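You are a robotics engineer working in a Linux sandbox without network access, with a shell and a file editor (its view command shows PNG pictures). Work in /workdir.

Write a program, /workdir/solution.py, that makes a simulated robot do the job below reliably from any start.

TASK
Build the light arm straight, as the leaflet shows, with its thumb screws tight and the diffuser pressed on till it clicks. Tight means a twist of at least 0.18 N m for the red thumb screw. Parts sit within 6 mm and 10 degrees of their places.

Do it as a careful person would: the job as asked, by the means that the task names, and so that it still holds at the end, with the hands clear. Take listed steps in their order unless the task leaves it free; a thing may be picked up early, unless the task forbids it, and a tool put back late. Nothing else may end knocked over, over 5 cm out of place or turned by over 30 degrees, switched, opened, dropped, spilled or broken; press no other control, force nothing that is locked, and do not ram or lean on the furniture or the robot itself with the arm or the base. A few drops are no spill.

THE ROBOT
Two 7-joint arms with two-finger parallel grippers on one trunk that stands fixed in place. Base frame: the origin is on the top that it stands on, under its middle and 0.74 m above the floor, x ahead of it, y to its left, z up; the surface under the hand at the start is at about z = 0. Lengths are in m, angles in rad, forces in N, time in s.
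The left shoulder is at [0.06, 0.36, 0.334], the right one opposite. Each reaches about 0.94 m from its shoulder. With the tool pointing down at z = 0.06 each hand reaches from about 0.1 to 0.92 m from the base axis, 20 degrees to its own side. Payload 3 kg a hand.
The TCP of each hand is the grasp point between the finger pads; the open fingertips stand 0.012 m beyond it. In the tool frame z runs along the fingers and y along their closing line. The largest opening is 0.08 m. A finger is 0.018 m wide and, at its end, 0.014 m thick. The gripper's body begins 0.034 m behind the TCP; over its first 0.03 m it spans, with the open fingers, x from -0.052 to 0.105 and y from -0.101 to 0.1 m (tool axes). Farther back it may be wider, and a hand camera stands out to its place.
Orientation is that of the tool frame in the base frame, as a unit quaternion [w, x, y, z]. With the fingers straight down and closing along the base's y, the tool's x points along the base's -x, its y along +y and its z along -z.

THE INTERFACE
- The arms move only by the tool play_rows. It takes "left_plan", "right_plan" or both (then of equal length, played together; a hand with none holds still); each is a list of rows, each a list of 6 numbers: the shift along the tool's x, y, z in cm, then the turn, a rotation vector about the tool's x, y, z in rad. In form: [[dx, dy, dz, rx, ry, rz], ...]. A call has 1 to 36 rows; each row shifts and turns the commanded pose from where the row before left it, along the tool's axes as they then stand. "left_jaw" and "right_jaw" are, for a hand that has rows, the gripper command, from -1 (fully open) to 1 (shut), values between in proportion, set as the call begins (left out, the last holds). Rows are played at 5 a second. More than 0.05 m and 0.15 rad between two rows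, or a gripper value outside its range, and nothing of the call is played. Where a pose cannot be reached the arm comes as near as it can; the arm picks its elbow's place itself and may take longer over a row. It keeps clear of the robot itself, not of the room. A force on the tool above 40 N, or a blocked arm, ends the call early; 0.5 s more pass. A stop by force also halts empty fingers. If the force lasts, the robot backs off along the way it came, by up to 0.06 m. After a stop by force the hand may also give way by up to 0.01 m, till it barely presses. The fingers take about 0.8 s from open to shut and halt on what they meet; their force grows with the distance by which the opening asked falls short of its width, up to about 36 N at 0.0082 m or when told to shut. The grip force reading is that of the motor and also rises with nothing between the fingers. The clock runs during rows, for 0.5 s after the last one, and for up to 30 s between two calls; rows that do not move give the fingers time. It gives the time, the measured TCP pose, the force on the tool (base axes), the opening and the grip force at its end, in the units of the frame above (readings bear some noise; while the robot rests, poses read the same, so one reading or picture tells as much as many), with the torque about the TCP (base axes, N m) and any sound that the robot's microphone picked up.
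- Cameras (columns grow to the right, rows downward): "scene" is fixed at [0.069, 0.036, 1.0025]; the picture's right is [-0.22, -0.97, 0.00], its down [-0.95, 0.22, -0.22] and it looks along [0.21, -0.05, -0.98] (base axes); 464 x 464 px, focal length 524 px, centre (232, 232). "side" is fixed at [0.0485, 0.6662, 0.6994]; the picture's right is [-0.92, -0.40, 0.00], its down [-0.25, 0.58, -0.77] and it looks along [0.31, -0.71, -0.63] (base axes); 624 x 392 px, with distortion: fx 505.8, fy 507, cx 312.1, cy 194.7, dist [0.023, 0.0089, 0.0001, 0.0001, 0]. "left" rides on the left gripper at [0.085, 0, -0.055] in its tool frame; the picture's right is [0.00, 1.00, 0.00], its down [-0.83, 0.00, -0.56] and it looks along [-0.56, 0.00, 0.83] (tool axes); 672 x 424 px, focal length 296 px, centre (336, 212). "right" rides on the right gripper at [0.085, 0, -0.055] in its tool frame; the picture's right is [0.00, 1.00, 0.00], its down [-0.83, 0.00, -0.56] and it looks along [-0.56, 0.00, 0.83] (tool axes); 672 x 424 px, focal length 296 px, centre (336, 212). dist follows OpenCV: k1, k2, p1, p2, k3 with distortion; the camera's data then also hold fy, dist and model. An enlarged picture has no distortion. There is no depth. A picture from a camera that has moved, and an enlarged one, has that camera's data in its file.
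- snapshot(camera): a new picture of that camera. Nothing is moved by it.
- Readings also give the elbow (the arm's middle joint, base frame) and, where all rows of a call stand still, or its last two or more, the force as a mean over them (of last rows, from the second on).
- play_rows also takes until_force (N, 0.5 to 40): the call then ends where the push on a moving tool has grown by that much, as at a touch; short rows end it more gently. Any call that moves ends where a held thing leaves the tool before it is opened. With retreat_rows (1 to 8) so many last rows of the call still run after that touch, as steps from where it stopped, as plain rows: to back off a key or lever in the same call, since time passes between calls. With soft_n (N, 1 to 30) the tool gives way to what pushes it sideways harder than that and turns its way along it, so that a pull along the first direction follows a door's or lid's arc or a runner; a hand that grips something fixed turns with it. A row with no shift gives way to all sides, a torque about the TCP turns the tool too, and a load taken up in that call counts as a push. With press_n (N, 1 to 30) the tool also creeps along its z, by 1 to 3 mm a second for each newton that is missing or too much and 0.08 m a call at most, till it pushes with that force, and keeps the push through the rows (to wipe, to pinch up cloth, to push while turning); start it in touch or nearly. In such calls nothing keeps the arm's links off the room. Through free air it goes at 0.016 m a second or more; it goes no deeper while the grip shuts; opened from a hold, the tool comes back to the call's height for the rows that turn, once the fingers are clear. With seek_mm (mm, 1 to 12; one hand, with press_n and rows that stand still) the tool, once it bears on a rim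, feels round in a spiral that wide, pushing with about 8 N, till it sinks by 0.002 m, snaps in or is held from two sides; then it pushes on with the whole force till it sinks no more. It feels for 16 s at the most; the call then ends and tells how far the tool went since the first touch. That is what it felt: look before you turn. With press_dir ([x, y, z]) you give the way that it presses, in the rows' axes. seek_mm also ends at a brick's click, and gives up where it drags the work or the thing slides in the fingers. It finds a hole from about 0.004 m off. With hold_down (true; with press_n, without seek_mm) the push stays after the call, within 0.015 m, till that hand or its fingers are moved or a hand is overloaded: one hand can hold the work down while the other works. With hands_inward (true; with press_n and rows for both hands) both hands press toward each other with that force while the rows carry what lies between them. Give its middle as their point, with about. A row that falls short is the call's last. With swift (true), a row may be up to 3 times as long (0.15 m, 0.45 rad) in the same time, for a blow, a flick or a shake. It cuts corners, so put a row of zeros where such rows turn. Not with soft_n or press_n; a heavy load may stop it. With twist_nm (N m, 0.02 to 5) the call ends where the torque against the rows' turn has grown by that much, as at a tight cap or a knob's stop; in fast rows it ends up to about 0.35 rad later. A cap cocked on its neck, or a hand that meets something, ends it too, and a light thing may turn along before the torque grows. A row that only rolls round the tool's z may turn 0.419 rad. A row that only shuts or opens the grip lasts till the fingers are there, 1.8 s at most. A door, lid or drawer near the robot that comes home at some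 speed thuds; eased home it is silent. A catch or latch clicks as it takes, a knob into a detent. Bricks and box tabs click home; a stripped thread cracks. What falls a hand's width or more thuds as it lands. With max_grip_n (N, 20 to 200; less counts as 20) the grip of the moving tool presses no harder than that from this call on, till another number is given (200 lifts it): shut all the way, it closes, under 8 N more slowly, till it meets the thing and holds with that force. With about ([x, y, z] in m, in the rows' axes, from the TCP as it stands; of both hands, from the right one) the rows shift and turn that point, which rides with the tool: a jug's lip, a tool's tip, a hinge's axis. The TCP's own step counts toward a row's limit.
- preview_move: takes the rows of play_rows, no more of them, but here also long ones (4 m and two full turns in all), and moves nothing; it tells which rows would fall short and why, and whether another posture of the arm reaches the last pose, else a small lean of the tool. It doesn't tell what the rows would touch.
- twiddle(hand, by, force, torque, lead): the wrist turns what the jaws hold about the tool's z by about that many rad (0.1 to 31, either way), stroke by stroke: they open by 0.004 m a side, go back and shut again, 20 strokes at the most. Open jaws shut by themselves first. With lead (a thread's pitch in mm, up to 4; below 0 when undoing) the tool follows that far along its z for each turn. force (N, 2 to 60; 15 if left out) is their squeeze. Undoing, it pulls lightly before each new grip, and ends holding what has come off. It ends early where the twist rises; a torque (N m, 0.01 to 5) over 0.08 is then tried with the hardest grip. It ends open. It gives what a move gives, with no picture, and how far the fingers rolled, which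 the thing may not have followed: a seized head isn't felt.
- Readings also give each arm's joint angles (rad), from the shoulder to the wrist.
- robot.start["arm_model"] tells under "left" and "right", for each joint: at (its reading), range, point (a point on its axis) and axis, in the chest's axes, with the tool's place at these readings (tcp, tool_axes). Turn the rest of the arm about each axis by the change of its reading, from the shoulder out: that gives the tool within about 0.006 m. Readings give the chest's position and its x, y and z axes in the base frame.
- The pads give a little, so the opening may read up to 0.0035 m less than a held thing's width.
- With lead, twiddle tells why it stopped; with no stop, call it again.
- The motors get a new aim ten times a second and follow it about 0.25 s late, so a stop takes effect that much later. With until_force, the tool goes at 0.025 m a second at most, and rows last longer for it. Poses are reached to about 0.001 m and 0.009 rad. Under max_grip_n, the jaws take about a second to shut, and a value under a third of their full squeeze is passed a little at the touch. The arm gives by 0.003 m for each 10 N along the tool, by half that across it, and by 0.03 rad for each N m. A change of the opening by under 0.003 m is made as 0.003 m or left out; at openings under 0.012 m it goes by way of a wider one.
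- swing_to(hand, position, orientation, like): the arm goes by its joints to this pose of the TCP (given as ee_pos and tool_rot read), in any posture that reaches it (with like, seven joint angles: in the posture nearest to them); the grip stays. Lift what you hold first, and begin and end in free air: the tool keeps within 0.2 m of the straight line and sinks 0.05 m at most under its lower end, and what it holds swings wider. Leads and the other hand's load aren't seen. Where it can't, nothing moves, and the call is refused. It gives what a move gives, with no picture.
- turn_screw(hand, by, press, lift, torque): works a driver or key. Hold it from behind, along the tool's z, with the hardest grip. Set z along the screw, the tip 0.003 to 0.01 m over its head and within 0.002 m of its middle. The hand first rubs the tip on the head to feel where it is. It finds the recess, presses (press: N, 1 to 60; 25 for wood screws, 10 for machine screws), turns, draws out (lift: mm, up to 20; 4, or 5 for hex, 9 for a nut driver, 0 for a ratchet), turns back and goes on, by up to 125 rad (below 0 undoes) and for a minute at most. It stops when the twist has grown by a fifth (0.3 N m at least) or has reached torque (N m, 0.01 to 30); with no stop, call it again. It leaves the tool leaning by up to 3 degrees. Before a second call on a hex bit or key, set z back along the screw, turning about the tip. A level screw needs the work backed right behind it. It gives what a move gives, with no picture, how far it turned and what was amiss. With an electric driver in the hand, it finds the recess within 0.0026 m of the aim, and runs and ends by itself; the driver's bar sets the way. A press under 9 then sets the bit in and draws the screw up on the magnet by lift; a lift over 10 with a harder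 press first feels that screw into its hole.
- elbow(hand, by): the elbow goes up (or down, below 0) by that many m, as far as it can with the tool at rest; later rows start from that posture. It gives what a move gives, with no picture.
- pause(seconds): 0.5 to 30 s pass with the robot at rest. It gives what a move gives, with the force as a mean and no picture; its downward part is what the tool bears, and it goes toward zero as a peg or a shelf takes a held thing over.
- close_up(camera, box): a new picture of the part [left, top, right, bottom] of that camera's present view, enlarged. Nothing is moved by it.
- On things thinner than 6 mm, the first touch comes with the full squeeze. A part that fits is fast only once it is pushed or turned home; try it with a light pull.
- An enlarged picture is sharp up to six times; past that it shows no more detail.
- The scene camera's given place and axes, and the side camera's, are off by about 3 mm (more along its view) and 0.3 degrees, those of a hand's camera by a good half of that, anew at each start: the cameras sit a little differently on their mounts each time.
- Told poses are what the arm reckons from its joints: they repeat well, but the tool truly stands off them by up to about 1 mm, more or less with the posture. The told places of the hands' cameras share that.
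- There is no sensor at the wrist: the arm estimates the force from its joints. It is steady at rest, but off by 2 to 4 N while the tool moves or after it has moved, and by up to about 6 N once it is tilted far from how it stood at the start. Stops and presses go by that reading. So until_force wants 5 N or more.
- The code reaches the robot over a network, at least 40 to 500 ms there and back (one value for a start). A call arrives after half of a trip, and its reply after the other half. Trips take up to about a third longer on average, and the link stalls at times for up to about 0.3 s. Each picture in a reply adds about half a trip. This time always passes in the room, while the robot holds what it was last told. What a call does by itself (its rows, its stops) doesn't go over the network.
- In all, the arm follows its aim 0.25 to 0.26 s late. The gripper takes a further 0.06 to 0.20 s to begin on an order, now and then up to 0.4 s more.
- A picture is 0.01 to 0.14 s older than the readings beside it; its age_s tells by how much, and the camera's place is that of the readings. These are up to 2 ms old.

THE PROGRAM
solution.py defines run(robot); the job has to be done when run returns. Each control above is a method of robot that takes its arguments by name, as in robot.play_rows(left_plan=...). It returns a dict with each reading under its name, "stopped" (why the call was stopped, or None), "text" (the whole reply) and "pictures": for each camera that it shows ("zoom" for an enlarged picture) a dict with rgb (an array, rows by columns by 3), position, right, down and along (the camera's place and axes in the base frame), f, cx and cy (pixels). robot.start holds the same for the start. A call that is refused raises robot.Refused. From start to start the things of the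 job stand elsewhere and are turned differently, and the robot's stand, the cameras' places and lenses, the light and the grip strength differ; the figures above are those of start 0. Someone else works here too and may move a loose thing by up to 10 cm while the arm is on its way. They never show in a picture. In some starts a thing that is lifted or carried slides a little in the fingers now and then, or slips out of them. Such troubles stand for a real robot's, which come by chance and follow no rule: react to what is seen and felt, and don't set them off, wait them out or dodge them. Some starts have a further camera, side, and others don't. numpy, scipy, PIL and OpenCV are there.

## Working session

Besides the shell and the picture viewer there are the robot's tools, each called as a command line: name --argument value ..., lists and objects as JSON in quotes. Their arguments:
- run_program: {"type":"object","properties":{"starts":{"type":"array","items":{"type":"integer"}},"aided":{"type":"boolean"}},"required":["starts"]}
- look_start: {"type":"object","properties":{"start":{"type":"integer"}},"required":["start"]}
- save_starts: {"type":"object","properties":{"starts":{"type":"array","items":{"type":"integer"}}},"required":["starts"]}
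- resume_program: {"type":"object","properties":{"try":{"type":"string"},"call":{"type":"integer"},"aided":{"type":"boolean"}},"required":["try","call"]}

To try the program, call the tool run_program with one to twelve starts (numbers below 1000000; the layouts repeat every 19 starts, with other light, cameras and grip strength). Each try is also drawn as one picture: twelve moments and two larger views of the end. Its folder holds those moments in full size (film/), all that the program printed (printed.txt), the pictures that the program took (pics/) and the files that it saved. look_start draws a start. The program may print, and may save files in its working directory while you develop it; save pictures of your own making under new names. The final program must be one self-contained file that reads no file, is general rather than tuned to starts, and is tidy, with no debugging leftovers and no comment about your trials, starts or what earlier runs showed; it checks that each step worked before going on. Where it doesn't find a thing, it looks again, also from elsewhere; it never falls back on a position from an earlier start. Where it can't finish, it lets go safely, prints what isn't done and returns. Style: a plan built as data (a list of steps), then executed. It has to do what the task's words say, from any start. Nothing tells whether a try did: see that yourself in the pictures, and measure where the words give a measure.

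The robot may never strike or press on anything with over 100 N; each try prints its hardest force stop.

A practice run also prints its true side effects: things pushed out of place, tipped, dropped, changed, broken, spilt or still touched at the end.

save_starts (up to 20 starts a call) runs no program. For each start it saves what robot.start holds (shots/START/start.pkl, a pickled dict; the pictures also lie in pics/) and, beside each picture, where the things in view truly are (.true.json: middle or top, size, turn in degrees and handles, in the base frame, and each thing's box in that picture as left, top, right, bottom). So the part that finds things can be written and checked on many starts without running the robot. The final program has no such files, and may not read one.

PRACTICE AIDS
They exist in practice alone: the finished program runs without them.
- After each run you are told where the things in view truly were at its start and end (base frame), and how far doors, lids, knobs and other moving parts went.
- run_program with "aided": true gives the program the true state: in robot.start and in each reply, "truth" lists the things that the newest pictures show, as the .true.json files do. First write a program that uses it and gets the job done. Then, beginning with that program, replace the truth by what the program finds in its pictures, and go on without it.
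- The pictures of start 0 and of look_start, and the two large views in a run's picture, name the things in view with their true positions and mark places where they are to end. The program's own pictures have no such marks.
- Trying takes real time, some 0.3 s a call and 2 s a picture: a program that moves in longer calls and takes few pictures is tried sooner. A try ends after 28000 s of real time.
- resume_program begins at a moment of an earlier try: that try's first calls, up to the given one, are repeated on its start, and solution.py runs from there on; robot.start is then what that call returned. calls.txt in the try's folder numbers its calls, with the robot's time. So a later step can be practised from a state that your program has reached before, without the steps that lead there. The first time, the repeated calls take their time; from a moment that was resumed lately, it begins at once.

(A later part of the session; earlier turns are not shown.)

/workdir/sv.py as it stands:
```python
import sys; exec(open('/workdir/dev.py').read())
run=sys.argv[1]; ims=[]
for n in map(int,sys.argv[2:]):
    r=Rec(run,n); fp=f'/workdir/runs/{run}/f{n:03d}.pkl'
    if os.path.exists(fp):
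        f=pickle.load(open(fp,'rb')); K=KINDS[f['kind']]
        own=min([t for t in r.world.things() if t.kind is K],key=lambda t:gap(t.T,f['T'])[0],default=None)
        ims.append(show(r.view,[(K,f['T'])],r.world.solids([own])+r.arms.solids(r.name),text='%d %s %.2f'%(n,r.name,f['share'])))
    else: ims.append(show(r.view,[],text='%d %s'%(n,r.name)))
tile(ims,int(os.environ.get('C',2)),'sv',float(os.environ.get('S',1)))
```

```bash
cd /workdir; sed -n 262,396p runs/014_start1/log.txt | grep -v "^ *[0-9.]* pause" | grep -v "stopped: stopped\|play_rows\|identify [^r]" | cut -c1-200 | head -90; C=3 S=0.8 python3 sv.py 014_start1 29 30 33 22 23 24
```

```text
===== Trying to stand the first thumb screw in its joint: the red thumb screw is no longer where it was
SURVEY
   280.5 swing_to right {} -> [ 419.5 -380.   330. ] F[0.7, 0.7, 0.3] w 0.0240 gf 0 q[-0.04 -0.59 -0.01  2.64 -0.    1.08 -0.05] (2.6s)
  view 39 scene f 920
     identify red thumb screw 0.85 [477.92  34.28  12.81] yaw -91.68 up [ 0.891 -0.454 -0.004]
     identify red thumb screw 0.87 [257.12 118.35  19.85] yaw 173.82 up [ 0.927 -0.337 -0.164]
  view 40 scene f 905
     identify red thumb screw 0.97 [ 433.4  -286.99   16.36] yaw -2.94 up [ 0.882 -0.331  0.336]
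SURVEYED thumb [455.  35.  13.]; thumb [268. 137.  24.]; thumb [ 447. -303.    9.]; gold [282. -75.  17.]; lamp [ 460. -194.   19.]; diffuser [ 344. -138.   20.] [2.9s cpu]
INSPECT red thumb screw [477.92  34.28  12.81] yaw -91.68 up [ 0.891 -0.454 -0.004]
   289.9 swing_to left {} -> [451.4 150.8 216.7] F[-0.8, -0.9, 0.8] w 0.0262 gf 0 q[ 0.31 -0.07  0.21  2.44 -0.09  0.91 -1.25] (3.2s)
   291.9 swing_to left {} -> [489.9  54.9 120.3] F[-1.1, -0.6, 0.4] w 0.0262 gf 0 q[ 0.42  0.3   0.19  2.31 -0.1   0.54 -1.93] (1.5s)
  view 41 left f 1222
     identify red thumb screw 0.00 [455.72   8.9   20.95] yaw 0.00 up [1. 0. 0.]
   296.6 swing_to left {} -> [506.5 202.4 263.6] F[-0.9, -0.7, 0.7] w 0.0262 gf 0 q[ 0.21 -0.13  0.14  2.42 -0.01  0.85 -1.07] (2.1s)
   298.9 swing_to left {} -> [420.  390.2 329.9] F[-0.1, -1.1, 1.4] w 0.0262 gf 0 q[-0.07 -0.58 -0.01  2.64 -0.    1.08 -0.08] (2.0s)
   302.4 swing_to right {} -> [489.7  15.7 119.6] F[-0.7, -1.1, 1.1] w 0.0240 gf 0 q[ 0.5   0.4   0.21  2.14 -0.14  0.61 -1.8 ] (2.3s)
  view 42 right f 1193
     identify red thumb screw 0.70 [476.25  34.27  14.11] yaw -91.45 up [ 0.829 -0.56  -0.005]
INSPECTED [1.1s cpu]
PICKING red thumb screw goal: right tool [468.7  34.5  23.5] z [ 0.17 -0.01 -0.99] y [ 0.03  1.   -0.  ] lean 10 open 39 cost 0.90 | grasp [ 7.8 -5.2 -7.6] z [-0.82  0.55  0.17] w 25.4 [2.6s cpu]
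   310.0 swing_to right {} -> [489.5  -3.  148.2] F[-0.3, -0.2, 1.4] w 0.0240 gf 0 q[ 0.53  0.29  0.17  2.23 -0.28  0.58 -0.56] (3.6s)
   313.3 swing_to right {} -> [468.7  34.8 115.1] F[0.0, -2.0, -0.3] w 0.0240 gf 0 q[ 0.71  0.37  0.06  2.23 -0.33  0.45  1.09] (2.3s)
  view 43 right f 1083
REFIT True red thumb screw share 0.78 (1) [476.53  35.24  12.24] yaw -88.35 up [ 0.83  -0.557 -0.035] moved [ 0.29  0.76 -1.19] 1.8deg [0.1s cpu]
  view 44 right f 668
HELD True red thumb screw share 0.93 (1) [475.85  35.36 105.66] yaw -88.64 up [ 0.834 -0.55  -0.034] moved [-0.77  0.23  0.57] 0.6deg hold [-5.22  0.11  9.87] axis [-0.985 -0.005  0.174] [0.1s cpu]
ASIDE right tool [270.6  29.9  29.5] z [ 0.17 -0.   -0.98] y [-0.  1. -0.] lean 10 open 38 cost 0.64 | grasp [ 7.4 -4.7 -6.9] z [-0.82  0.54  0.17] w 24.5 [0.1s cpu]
   330.7 swing_to right {} -> [270.6  29.8 115.6] F[1.3, 0.7, -0.3] w 0.0240 gf 30 q[ 0.96  0.12  0.1   2.62 -0.49  0.36  1.51] (2.7s)
  view 45 right f 655
HELD True red thumb screw share 0.95 (1) [277.82  30.17 106.  ] yaw -90.61 up [ 0.833 -0.554  0.008] moved [ 0.15  0.22 -0.24] 0.4deg hold [-5.35  0.32  9.99] axis [-0.986 -0.005  0.168] [0.1s cpu]
INSPECT red thumb screw [276.45  30.49  20.95] yaw -89.91 up [ 0.831 -0.556 -0.   ]
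   348.4 swing_to right {} -> [288.3  10.  119.5] F[-1.2, 0.6, -0.6] w 0.0381 gf 0 q[ 0.65  0.1   0.35  2.62 -0.09  0.43 -1.54] (3.6s)
  view 46 right f 1172
     identify red thumb screw 0.98 [275.85  29.71  20.57] yaw -91.70 up [ 0.833 -0.552  0.018]
INSPECTED [0.7s cpu]
PICKING red thumb screw goal: left tool [251.1  29.8  24.1] z [ 0.19 -0.   -0.98] y [-0. -1.  0.] lean 11 open 24 cost 0.70 | grasp [  3.3  -2.2 -24.7] z [-0.82  0.54  0.17] w 10.0 [4.7s cpu]
   358.5 swing_to right {} -> [ 419.7 -380.3  330.5] F[-0.1, 0.3, -1.1] w 0.0381 gf 0 q[-0.04 -0.59 -0.01  2.64 -0.01  1.09 -0.04] (5.4s)
   361.6 swing_to left {} -> [251.   29.5 114.8] F[-0.1, -0.3, 1.8] w 0.0262 gf 0 q[ 0.62 -0.02  0.39  2.81 -0.58  0.28 -1.58] (2.1s)
  view 47 left f 1319
REFIT True red thumb screw share 0.96 (1) [279.39  29.17  21.15] yaw -92.26 up [ 0.826 -0.562  0.031] moved [ 3.54 -0.76  0.27] 1.2deg [0.1s cpu]
PICKING red thumb screw goal: left tool [254.6  29.   24.3] z [ 0.2   0.   -0.98] y [ 0.01 -1.    0.  ] lean 12 open 24 cost 1.38 | grasp [  3.3  -2.2 -24.7] z [-0.81  0.55  0.17] w 10.0 [3.8s cpu]
   372.2 swing_to left {} -> [254.5  29.3 115.1] F[-1.4, -1.1, 1.3] w 0.0234 gf 0 q[ 0.62 -0.01  0.39  2.8  -0.61  0.28 -1.55] (3.7s)
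  view 48 left f 1323
REFIT True red thumb screw share 0.96 (1) [279.39  28.98  21.31] yaw -92.26 up [ 0.824 -0.566  0.031] moved [ 0.   -0.18  0.17] 0.2deg [0.1s cpu]
  view 49 left f 641
HELD True red thumb screw share 0.92 (1) [279.54  28.61 112.15] yaw -88.88 up [ 0.182 -0.983  0.028] moved [ 0.13 -1.06  0.29] 45.0deg hold [23.79  0.6   8.04] axis [ 0.984 -0.021  0.18 ] [0.1s cpu]
MEETING left 25 spread 100 [-0.71 -0.59 -0.38] [0.1s cpu]
   392.0 swing_to left {} -> [352.1   4.6 210.1] F[0.1, -1.5, 2.6] w 0.0086 gf 30 q[0.34 0.24 0.17 2.29 1.02 1.43 0.59] (7.2s)
  view 50 left f 643
HELD True red thumb screw share 0.92 (1) [340.01  -6.1  228.24] yaw 159.36 up [-0.295 -0.459  0.838] moved [ 1.3  -0.74 -0.59] 44.9deg hold [23.04 -0.79  7.72] axis [ 0.984 -0.02   0.178] [0.1s cpu]
   396.6 swing_to right {} -> [ 416.1 -339.7  323.2] F[-0.1, -1.7, 1.1] w 0.0381 gf 0 q[ 0.1  -0.62  0.01  2.7  -0.14  1.02 -0.07] (2.1s)
   398.8 swing_to right {} -> [315.  -27.6 279.2] F[-1.4, 0.0, -0.1] w 0.0381 gf 0 q[ 0.83 -0.48  0.03  2.92 -0.47  0.14  0.63] (3.1s)
  view 51 right f 1294
OFFERED True red thumb screw share 0.91 (1) [337.98  -6.2  226.82] yaw 159.49 up [-0.312 -0.472  0.825] moved [-1.67  0.17 -1.12] 1.5deg [0.1s cpu]
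  view 52 right f 945
OFFERED True red thumb screw share 0.87 (1) [337.74  -6.25 226.75] yaw -153.19 up [-0.561 -0.11   0.82 ] moved [-0.04 -0.06  0.02] 44.9deg [0.1s cpu]
   414.2 swing_to left {} -> [419.7 390.6 330.4] F[-0.8, -1.3, 1.4] w 0.0227 gf 0 q[-0.07 -0.59 -0.02  2.64 -0.    1.08 -0.08] (3.4s)
  view 53 right f 718
HELD True red thumb screw share 0.96 (1) [337.54  -5.74 226.71] yaw -100.37 up [-0.474  0.319  0.821] moved [-0.32  0.11  0.34] 45.1deg hold [0.02 0.4  0.71] axis [ 0.001  0.005 -1.   ] [0.1s cpu]
FETCHED right tool [365.5  93.7  60. ] z [ 0.  0. -1.] y [ 1.   -0.09  0.  ] lean 0 open 39 cost 0.93 | grasp [0.2 0.3 0.7] z [-0. -0. -1.] w 24.7 [14.7s cpu]
   REFUSED swing_to {'hand': 'right', 'position': array([0.365, 0.094, 0.115]), 'orientation': [0.0015552671932537868, 0.7379763727035741, 0.6748224305079039, 0.0017725006737768299], 'like': array([ 0
   REFUSED swing_to {'hand': 'right', 'position': array([0.365, 0.094, 0.115]), 'orientation': [0.0015552671932537868, 0.7379763727035741, 0.6748224305079039, 0.0017725006737768299], 'like': array([ 0
   420.3 swing_to right {} -> [369.3  31.3 202.6] F[-0.2, -0.3, -1.6] w 0.0242 gf 30 q[ 0.15 -0.02  0.67  2.62 -0.67  0.11 -0.25] (3.8s)
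   423.0 swing_to right {} -> [287.8 115.3 172.6] F[-0.3, -1.8, -0.9] w 0.0242 gf 30 q[ 0.12  0.23  0.93  2.46 -0.69  0.3  -1.44] (3.2s)
   426.2 swing_to right {} -> [364.8  93.9 115.1] F[-0.6, 0.1, -0.1] w 0.0242 gf 30 q[-0.05  0.66  1.03  2.18 -0.85  0.78 -3.08] (4.4s)
  view 54 right f 904
REFIT True long blue arm share 0.91 (1) [364.1   52.51   9.2 ] yaw -90.35 up [-0.002 -0.002  1.   ] moved [-1.48 -1.23  0.48] 0.0deg [0.1s cpu]
  view 55 right f 365
REFIT True hand grip share 0.96 (1) [364.35  92.7    8.31] yaw -90.04 up [0.001 0.001 1.   ] moved [-1.6  -0.59 -0.35] 0.2deg [0.1s cpu]
     misfit 0.26 mm 0.44 deg [0.0s cpu]
  view 56 right f 714
HELD True red thumb screw share 0.97 (1) [364.89  92.22 113.64] yaw 164.74 up [ 0.001 -0.001  1.   ] moved [-1.09 -1.73 -0.65] 44.6deg hold [-1.84 -0.55  1.36] axis [-0.001  0.004 -1.   ] [0.1s cpu]
  view 57 right f 722
HELD True red thumb screw share 0.98 (1) [364.09  92.22  87.04] yaw 164.83 up [ 0.001 -0.     1.   ] moved [-0.01 -0.01 -0.29] 0.1deg hold [-1.83 -0.56  1.66] axis [-0.001  0.004 -1.   ] [0.1s cpu]
  view 58 right f 891
REFIT True long blue arm share 0.86 (1) [364.01  52.29   9.27] yaw -90.17 up [-0.003 -0.002  1.   ] moved [-0.09 -0.22  0.07] 0.2deg [0.1s cpu]
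===== Done: stand the first thumb screw in its joint
```

View /workdir/tmp/sv.png

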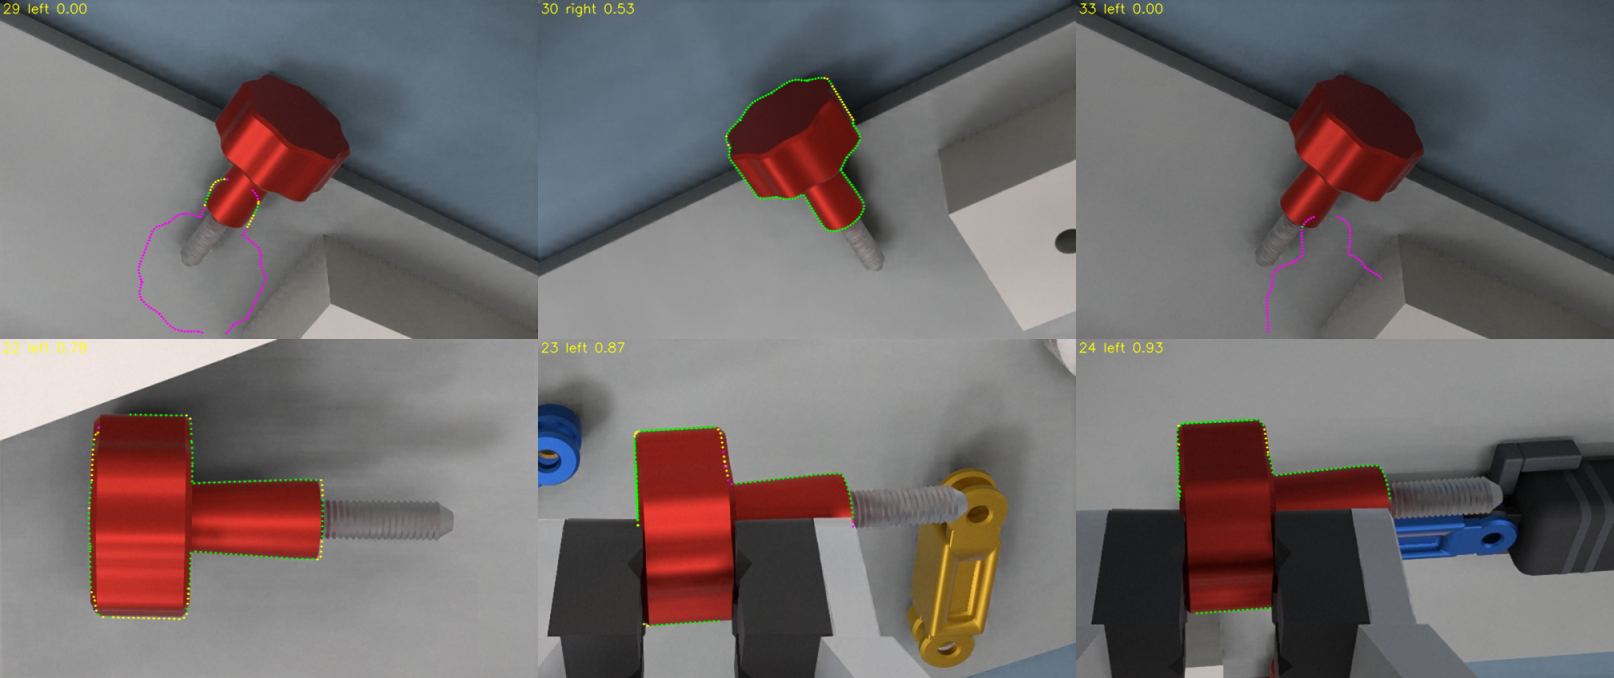

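```bash
cd /workdir && ls && wc -l src/*.py && cat src/head.py src/kin.py src/shapes.py
```

```text
b2.py
bundle.py
dev.py
fake.py
lg.sh
mk.sh
mont.py
pics
runs
shots
solution.py
src
start0
sv.py
t1.py
t2.py
t3.py
t4.py
t5.py
tmp
   241 src/arms.py
    80 src/base.py
    84 src/debug.py
    16 src/e1.py
    33 src/e2.py
    18 src/e3.py
    38 src/e4.py
     9 src/e5.py
    41 src/e6.py
    27 src/e7.py
    49 src/e8.py
    23 src/e9.py
   224 src/eyes.py
   239 src/grasps.py
    11 src/head.py
   409 src/job.py
   143 src/kin.py
   253 src/shapes.py
    15 src/sw.py
   263 src/vision.py
   115 src/world.py
  2331 total
from contextlib import contextmanager
from dataclasses import dataclass
from functools import cached_property
from itertools import product

import cv2
import numpy as np
from scipy.linalg import block_diag
from scipy.spatial import ConvexHull, cKDTree
from scipy.spatial.transform import Rotation

# ---------------------------------------------------------------- geometry
HANDS = ("left", "right")
UP = np.array([0.0, 0.0, 1.0])


def unit(v):
    v = np.asarray(v, float)
    return v / np.maximum(np.linalg.norm(v, axis=-1, keepdims=True), 1e-12)


def rot(v):
    return Rotation.from_rotvec(v).as_matrix()


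def rotvec(R):
    return Rotation.from_matrix(R).as_rotvec()


def pose(p=(0, 0, 0), R=np.eye(3)):
    T = np.eye(4)
    T[:3, :3], T[:3, 3] = R, p
    return T


def turn(x=0.0, y=0.0, z=0.0):
    return pose(R=rot([x, y, z]))


def inv(T):
    return pose(-T[:3, :3].T @ T[:3, 3], T[:3, :3].T)


def apply(T, P):
    return np.asarray(P, float) @ T[:3, :3].T + T[:3, 3]


def moved(T, d):
    return pose(d) @ T


def yaw_of(T):
    return np.arctan2(T[1, 0], T[0, 0])


def wrap(a):
    return (a + np.pi) % (2 * np.pi) - np.pi


def gap(A, B):
    """Distance and angle between two poses."""
    return np.linalg.norm(A[:3, 3] - B[:3, 3]), np.linalg.norm(rotvec(A[:3, :3].T @ B[:3, :3]))


def within(difference, distance, angle):
    return difference[0] < distance and difference[1] < angle


def frame(p, z, x):
    """The pose at p with this z axis and its x axis as near to x as can be."""
    z = unit(z)
    x = unit(np.asarray(x, float) - np.dot(x, z) * z)
    return pose(p, np.column_stack([x, np.cross(z, x), z]))


def tool_down(p, heading):
    """Fingers straight down, the hand's camera looking along this heading."""
    return frame(p, -UP, [-np.cos(heading), -np.sin(heading), 0])


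# ---------------------------------------------------------------- kinematics
# The left arm is the mirror image of the right one.
DH_A = (0, 0, 0, 0.0825, -0.0825, 0, 0.088)
DH_D = (0.333, 0, 0.316, 0, 0.384, 0, 0)
DH_TWIST = np.pi / 2 * np.array([0, -1, 1, 1, -1, 1, 1])
JOINT_SIGN = np.array([1, 1, 1, -1, 1, -1, 1])
JOINT_ZERO = np.array([0, 0, 0, 0, 0, np.pi, np.pi / 4])
JOINT_LOW = np.array([-2.862, -1.727, -2.862, 0.105, -2.862, -0.575, -3.647])
JOINT_HIGH = np.array([2.862, 1.727, 2.862, 3.036, 2.862, 3.124, 2.076])
ARM_BASE = pose([0.06, -0.36, 0.001])
FLANGE = pose([0, 0, 0.207]) @ turn(z=3 * np.pi / 4)
MIRROR = np.diag([1.0, -1.0, 1.0, 1.0])


def joint_frame(i, angle):
    c, s = np.cos(angle), np.sin(angle)
    ca, sa = np.cos(DH_TWIST[i]), np.sin(DH_TWIST[i])
    T = np.zeros((len(angle), 4, 4))
    T[:, 0, 0], T[:, 0, 1], T[:, 0, 3] = c, -s, DH_A[i]
    T[:, 1, 0], T[:, 1, 1], T[:, 1, 2], T[:, 1, 3] = s * ca, c * ca, -sa, -sa * DH_D[i]
    T[:, 2, 0], T[:, 2, 1], T[:, 2, 2], T[:, 2, 3] = s * sa, c * sa, ca, ca * DH_D[i]
    T[:, 3, 3] = 1
    return T


def link_frames(hand, q):
    """Frames of the base, the seven links and the tool for each row of q."""
    angle = np.atleast_2d(q) * JOINT_SIGN + JOINT_ZERO
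    frames = [np.broadcast_to(ARM_BASE, (len(angle), 4, 4))]
    for i in range(7):
        frames.append(frames[-1] @ joint_frame(i, angle[:, i]))
    frames = np.stack(frames + [frames[-1] @ FLANGE], 1)
    if hand == "left":
        frames = MIRROR @ frames
        frames[:, 8] = frames[:, 8] @ MIRROR
    return frames


def tool_at(hand, q):
    return link_frames(hand, q)[0, 8]


def postures(hand, T, last_joint=None):
    """All joint vectors (elbow bent the usual way) that put the tool at T."""
    if hand == "left":
        T = MIRROR @ T @ MIRROR
    if last_joint is None:
        last_joint = np.arange(JOINT_LOW[6], JOINT_HIGH[6], 0.03)
    a7 = np.tile(last_joint + JOINT_ZERO[6], 2)
    branch = np.repeat([1.0, -1.0], len(last_joint))
    F6 = inv(ARM_BASE) @ T @ inv(FLANGE) @ np.linalg.inv(joint_frame(6, a7))
    to_shoulder = np.einsum("nji,nj->ni", F6[:, :3, :3], [0, 0, DH_D[0]] - F6[:, :3, 3])
    upper, fore = np.hypot(DH_D[2], DH_A[3]), np.hypot(DH_D[4], DH_A[3])
    with np.errstate(invalid="ignore"):
        inner = np.arccos((upper ** 2 + fore ** 2 - (to_shoulder ** 2).sum(1)) / (2 * upper * fore))
        a4 = inner + np.arctan2(DH_D[2], DH_A[3]) + np.arctan2(DH_D[4], DH_A[3]) - 2 * np.pi
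        across = DH_A[3] * (1 - np.cos(a4)) - DH_D[2] * np.sin(a4)
        along = DH_A[3] * np.sin(a4) - DH_D[2] * np.cos(a4) - DH_D[4]
        x, y, z = to_shoulder.T
        a6 = np.arctan2(x, y) + branch * np.arccos(along / np.hypot(x, y))
    a5 = np.arctan2(z / across, (x * np.cos(a6) - y * np.sin(a6)) / across)
    ok = np.isfinite(a6)
    F6, a4, a5, a6, a7 = F6[ok], a4[ok], a5[ok], a6[ok], a7[ok]
    lower = joint_frame(3, a4) @ joint_frame(4, a5) @ joint_frame(5, a6)
    R3 = F6[:, :3, :3] @ lower[:, :3, :3].transpose(0, 2, 1)
    found = []
    for s in (1, -1):
        a1 = np.arctan2(s * R3[:, 1, 2], s * R3[:, 0, 2])
        a2 = s * np.arccos(np.clip(R3[:, 2, 2], -1, 1))
        a3 = np.arctan2(s * R3[:, 2, 1], -s * R3[:, 2, 0])
        found.append((np.column_stack([a1, a2, a3, a4, a5, a6, a7]) - JOINT_ZERO) * JOINT_SIGN)
    middle = (JOINT_LOW + JOINT_HIGH) / 2
    q = middle + wrap(np.vstack(found) - middle)
    return q[((q > JOINT_LOW) & (q < JOINT_HIGH)).all(1)]


# ---------------------------------------------------------------- shapes (given in mm)
MM = 0.001
COMPASS = unit(np.mgrid[-1:2, -1:2, -1:2].reshape(3, -1).T)


class Solid:
    """A convex piece of something."""

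    def __init__(self, corners):
        self.corners = np.asarray(corners, float)

    @cached_property
    def hull(self):
        return ConvexHull(self.corners)

    @cached_property
    def planes(self):
        return np.unique(self.hull.equations.round(6), axis=0)

    def distance(self, P):
        return (P @ self.planes[:, :3].T + self.planes[:, 3]).max(-1)

    def hides(self, eye, P, margin=0.0):
        """Whether the piece, grown by the margin, lies between the eye and each of the points."""
        height = self.planes[:, :3] @ eye + self.planes[:, 3] - margin
        slope = (P - eye) @ self.planes[:, :3].T
        t = -height / np.where(np.abs(slope) < 1e-12, 1e-12, slope)
        enter = np.where(slope < 0, t, 0).max(1)
        return enter < np.minimum(np.where(slope >= 0, t, 1).min(1), 0.998)


def skin(solids, step):
    """Points about a step apart all over the surface of these pieces."""
    points = []
    for solid in solids:
        for triangle in solid.corners[solid.hull.simplices]:
            n = int(np.linalg.norm(triangle - triangle[[1, 2, 0]], axis=1).max() / step * 2) + 1
            a, b = np.triu_indices(n + 1)
            points.append(np.column_stack([a, b - a, n - b]) / n @ triangle)
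    points = np.vstack(points)
    points = points[np.argsort(-np.linalg.norm(points - points.mean(0), axis=1))]
    return points[np.unique(np.round(points / step), axis=0, return_index=True)[1]]


def lathe(profile, x=0.0, y=0.0, sides=32):
    """A round piece from (radius, height) pairs."""
    a = np.arange(sides) * 2 * np.pi / sides
    return Solid([[(x + r * np.cos(t)) * MM, (y + r * np.sin(t)) * MM, z * MM] for r, z in profile for t in a])


def disc(r, z0, z1, bevel, x=0.0, y=0.0, sides=32):
    return lathe([(r - bevel, z0), (r, z0 + bevel), (r, z1 - bevel), (r - bevel, z1)], x, y, sides)


def block(xs, ys, zs, radius=0.0):
    """A box with rounded edges."""
    ways = unit([[0, 0, 1], [0, 1, 0], [1, 0, 0], [0, 1, 1], [1, 0, 1], [1, 1, 0], [1, 1, 1]])
    corners = [np.array([sorted(xs)[i], sorted(ys)[j], sorted(zs)[k]])
               + (2 * np.array([i, j, k]) - 1) * radius * (way - 1)
               for i in (0, 1) for j in (0, 1) for k in (0, 1) for way in ways]
    return Solid(np.unique(corners, axis=0) * MM)


def prongs(x, toward, levels):
    """Round hinge prongs at x, whose necks run 9.5 mm toward the part's body."""
    return [piece for z0, z1 in levels for piece in (
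        disc(8, z0, z1, 0.8, x), block((x + 3 * toward, x + 9.5 * toward), (-6.6, 6.6), (z0, z1), 0.4))]


def knob_quarter(way):
    """Two opposite lobes of a thumb screw's knob."""
    return Solid([np.array([s * r * np.cos(a), s * r * np.sin(a), z]) * MM
                  for s in (1, -1) for a in way + np.linspace(-1, 1, 7) * np.pi / 8
                  for bevel, z in ((0.45, 0), (0, -0.45), (0, -10.9), (0.45, -11.35))
                  for r in [12.3 + 0.65 * np.cos(8 * a) - bevel]])


PLUG_LEVELS = ((7.4, 10.3), (14.1, 17.5))
FORK_LEVELS = ((0, 7.0), (10.7, 13.9))


class Kind:
    """A sort of thing: its pieces by colour, the axes that can point up when it lies, and its hinge holes."""

    def __init__(self, name, layers, ups=(UP,), plug=None, fork=None):
        self.name, self.layers, self.ups, self.plug, self.fork = name, layers, unit(ups), plug, fork
        self.solids = [piece for pieces in layers.values() for piece in pieces]
        self.corners = np.vstack([piece.corners for piece in self.solids])
        self.middle = (self.corners.min(0) + self.corners.max(0)) / 2
        self.radius = np.linalg.norm(self.corners - self.middle, axis=1).max()

    @cached_property
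    def points(self):
        return skin(self.solids, 2.5 * MM)

    @cached_property
    def extremes(self):
        return self.corners[np.unique((self.corners @ COMPASS.T).argmax(0))]

    def lying(self, up, yaw, place):
        """Its pose with that axis up and its middle over a place on the ground."""
        T = turn(z=yaw) @ inv(frame([0, 0, 0], up, [0, 1, 0] if abs(up[0]) > 0.5 else [1, 0, 0]))
        middle = apply(T, self.middle)
        return moved(T, place - np.array([middle[0], middle[1], (self.corners @ up).min()]))


@dataclass(eq=False)
class Thing:
    kind: Kind
    T: np.ndarray
    inspected: bool = False

    @property
    def middle(self):
        return apply(self.T, self.kind.middle)

    @property
    def points(self):
        return apply(self.T, self.kind.points)

    @property
    def solids(self):
        return [(piece, self.T) for piece in self.kind.solids]

    def distance(self, P):
        P = apply(inv(self.T), P)
        return np.min([piece.distance(P) for piece in self.kind.solids], axis=0)

    def hole(self, x):
        """The pose of the upper mouth of the joint at its plug or fork."""
        return self.T @ pose([x, 0, JOINT_HEIGHT])


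def arm_kind(name, colour, half):
    pieces = [block((9 - half, half - 9), (-7.7, 7.7), (0, 17.5), 1.0)]
    pieces += prongs(-half, 1, PLUG_LEVELS) + prongs(half, -1, FORK_LEVELS)
    return Kind(name, {colour: pieces}, (UP, (0, 1, 0), (0, -1, 0), -UP), -half * MM, half * MM)


# Arms: origin under the middle, x toward the fork with the nut. Lamp: under its middle, x away from its prongs.
# Grip: under its hinge hole, x along the finished light arm. Screw: on top of its knob, z up when it stands.
BLUE = arm_kind("long blue arm", "blue", 40)
GOLD = arm_kind("short gold arm", "gold", 26)
LAMP = Kind("video lamp", {
    "dark": [lathe([(21.8, 0), (23, 1.2), (23, 14)]), lathe([(20, 14), (20, 18.8), (18.8, 20)]),
             block((-28, -20), (-7.7, 7.7), (0, 14), 0.5), block((-31, -25.5), (-7.7, 7.7), (0, 17.5), 1.0)]
    + prongs(-40, 1, PLUG_LEVELS),
    "white": [lathe([(17.5, 19.9), (17.5, 20.1)])]}, (UP, -UP), plug=-40 * MM)
SCREW = Kind("red thumb screw", {
    "red": [knob_quarter(k * np.pi / 4) for k in range(4)] + [lathe([(4.3, -11.3), (5, -25), (5, -28)], sides=24)],
    None: [lathe([(2.5, -28), (2.5, -43), (1.3, -45)], sides=12)]}, ((1, 0, 0), (0.95, 0, 0.31), -UP))
DIFFUSER = Kind("white diffuser", {
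    "white": [lathe([(24, 0), (24, 11.2), (20, 13.6), (14, 15), (7, 15.8), (0.1, 16)])]}, (UP, -UP))
CRADLE = [piece for s in (1, -1) for piece in (
    block((-27, -8), (16.5 * s, 22.7 * s), (0, 7), 0.6), block((-8.5, -3.1), (6.7 * s, 22.7 * s), (0, 7), 0.6),
    block((-114, -96.6), (16.5 * s, 22.7 * s), (0, 7), 0.6), block((-120.5, -113.5), (6.7 * s, 22.7 * s), (0, 7), 0.6))]
GRIP = Kind("hand grip", {"dark": [block((-113, -9), (-16, 16), (0, 21.4), 4.0)] + prongs(0, -1, FORK_LEVELS) + CRADLE},
            fork=0.0)
HOLDER = Kind("screw holder", {"white": [block((81.5, 205.5), (50, 86), (0, 22))]})
BOARD = Kind("board", {"grey": [block((-206.5, 333.5), (-140, 100), (-8, 0))]})
BOARD_TOP = 8 * MM
# The leaflet: origin at the middle of its lower edge, x away from the robot.
LEAFLET = Kind("leaflet", {"grey": [Solid([[x * MM, y * MM, z * MM] for y in (-210, 210)
                                           for x, z in ((0, 2), (3, 0), (139, 265), (142, 263))])]})
KNOB, SCREW_LENGTH, JOINT_HEIGHT = 12 * MM, 45 * MM, 17.5 * MM

HAND_BODY = [Solid([[x * MM, y * s * MM, z * MM] for s in (1, -1) for x, y, z in (
                (-15, 100, -34), (15, 100, -34), (-20, 103, -42), (20, 103, -42), (-22, 102, -108), (22, 102, -108))]),
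             block((-52, -20), (-20, 20), (-86, -45)), lathe([(46, -94), (46, -160)], sides=12),
             Solid(block((-14, 14), (-15, 15), (-28, 1)).corners @ rot([0, -0.597, 0]).T + [0.085, 0, -0.055]),
             block((20, 85), (-7, 7), (-104, -66))]


def finger(s):
    """Pad and shank of one finger, with the pad's face at y = 0."""
    pad = [(x * t, y, z) for t in (1, -1) for y in (0, 14.2) for x, z in ((8.8, -6.6), (8.8, 8.5), (6, 12))]
    shank = [(x * t, y, z) for t in (1, -1) for x, y, z in (
        (8.8, 7, -6), (8.8, 16, -6), (10.5, 26, -22), (10.5, 26, -34), (10.5, 10, -34), (10.5, 10, -22))]
    return [Solid(np.array(corners) * [MM, s * MM, MM]) for corners in (pad, shank)]


FINGERS = {s: finger(s) for s in (1, -1)}
FINGER_POINTS = {s: skin(FINGERS[s], 3 * MM) for s in (1, -1)}
BODY_POINTS = skin(HAND_BODY, 8 * MM)


def pads(opening):
    """The hand's two dark pads, behind what hides them and their uneven inner faces."""
    covers, dark = [], []
    for s in (1, -1):
        y = opening / MM / 2
        covers += [block((-11, 11), (s * (y - 2), s * (y + 2)), (-8, 13)), block((-10, 10), (s * (y + 7.5), s * (y + 16)), (-14, -6))]
        dark.append(Solid([[x * MM, s * (y + side) * MM, z * MM] for side in (0, 9.5)
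                           for x, z in ((8.8, -5.45), (8.8, 9.67), (6, 11.7), (-8.8, 9.5), (-8.8, -5.45))]))
    return Kind("pads", {None: covers, "dark": dark})


def hand_solids(T, opening):
    """The hand as (piece, pose) pairs, fingers first."""
    return ([(piece, T @ pose([0, s * opening / 2, 0])) for s in (1, -1) for piece in FINGERS[s]]
            + [(piece, T) for piece in HAND_BODY])


def hand_points(T, opening):
    return apply(T, np.vstack([FINGER_POINTS[s] + [0, s * opening / 2, 0] for s in (1, -1)] + [BODY_POINTS]))


def hand_distance(T, opening, P):
    """How near the hand at T comes to these points (0.03 m at most)."""
    P = apply(inv(T), P)
    P = P[(np.abs(P - [0.025, 0, -0.07]) < [0.11, 0.135, 0.115]).all(1)]
    if not len(P):
        return 0.03
    return min(0.03, *(piece.distance(P - at[:3, 3]).min() for piece, at in hand_solids(np.eye(4), opening)))


# Balls that cover the arm: link (8 is the tool), radius, first and last centre, number.
BALL_ROWS = (
    (0, 78, (-75, 0, 50), (0, 0, 60), 2), (0, 62, (0, 0, 130), (0, 0, 130), 1),
    (1, 60, (0, 0, -150), (0, -45, -70), 2), (1, 58, (0, -72, 0), (0, 0, 0), 2),
    (2, 58, (0, 0, 72), (0, 0, 72), 1), (2, 60, (0, -70, 45), (0, -190, 0), 3),
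    (3, 60, (0, 0, -80), (82, 55, 0), 3), (4, 58, (0, 0, 55), (-82, 85, 0), 3),
    (5, 60, (0, 0, -225), (0, 35, -180), 2), (5, 42, (0, 70, -135), (0, 85, -50), 3),
    (5, 52, (0, 76, 0), (0, 76, 0), 1), (6, 54, (0, 0, 5), (44, 0, 0), 2),
    (6, 50, (88, 45, 0), (88, -25, 0), 3), (7, 50, (0, 0, 80), (0, 0, 80), 1),
    (7, 30, (42, 42, 83), (58, 58, 85), 2),
    (8, 30, (0, -80, -58), (0, 80, -58), 5), (8, 30, (0, -80, -88), (0, 80, -88), 5),
    (8, 28, (-35, 0, -65), (-35, 0, -65), 1), (8, 24, (92, 0, -66), (55, 0, -85), 2),
    (8, 22, (0, -45, -22), (0, 45, -22), 4), (8, 16, (0, -42, 0), (0, 42, 0), 5))
BALL_LINK = np.array([row[0] for row in BALL_ROWS for _ in range(row[4])])
BALL_RADIUS = np.array([row[1] for row in BALL_ROWS for _ in range(row[4])]) * MM
BALL_CENTRE = np.vstack([np.linspace(*row[2:]) for row in BALL_ROWS]) * MM


def balls(frames):
    own = frames[:, BALL_LINK]
    return np.einsum("nbij,bj->nbi", own[..., :3, :3], BALL_CENTRE) + own[..., :3, 3]


def box_distance(P, low, high):
    out = np.maximum(np.asarray(low) - P, P - high)
    return np.linalg.norm(np.maximum(out, 0), axis=-1) + np.minimum(out.max(-1), 0)


BALLS = {radius: Solid(radius * 1.1 * COMPASS) for radius in BALL_RADIUS}


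def link_solids(hand, q):
    """The arm without its hand as (piece, pose) pairs."""
    return [(BALLS[radius], pose(centre)) for link, radius, centre
            in zip(BALL_LINK, BALL_RADIUS, balls(link_frames(hand, q))[0]) if link < 8]
```

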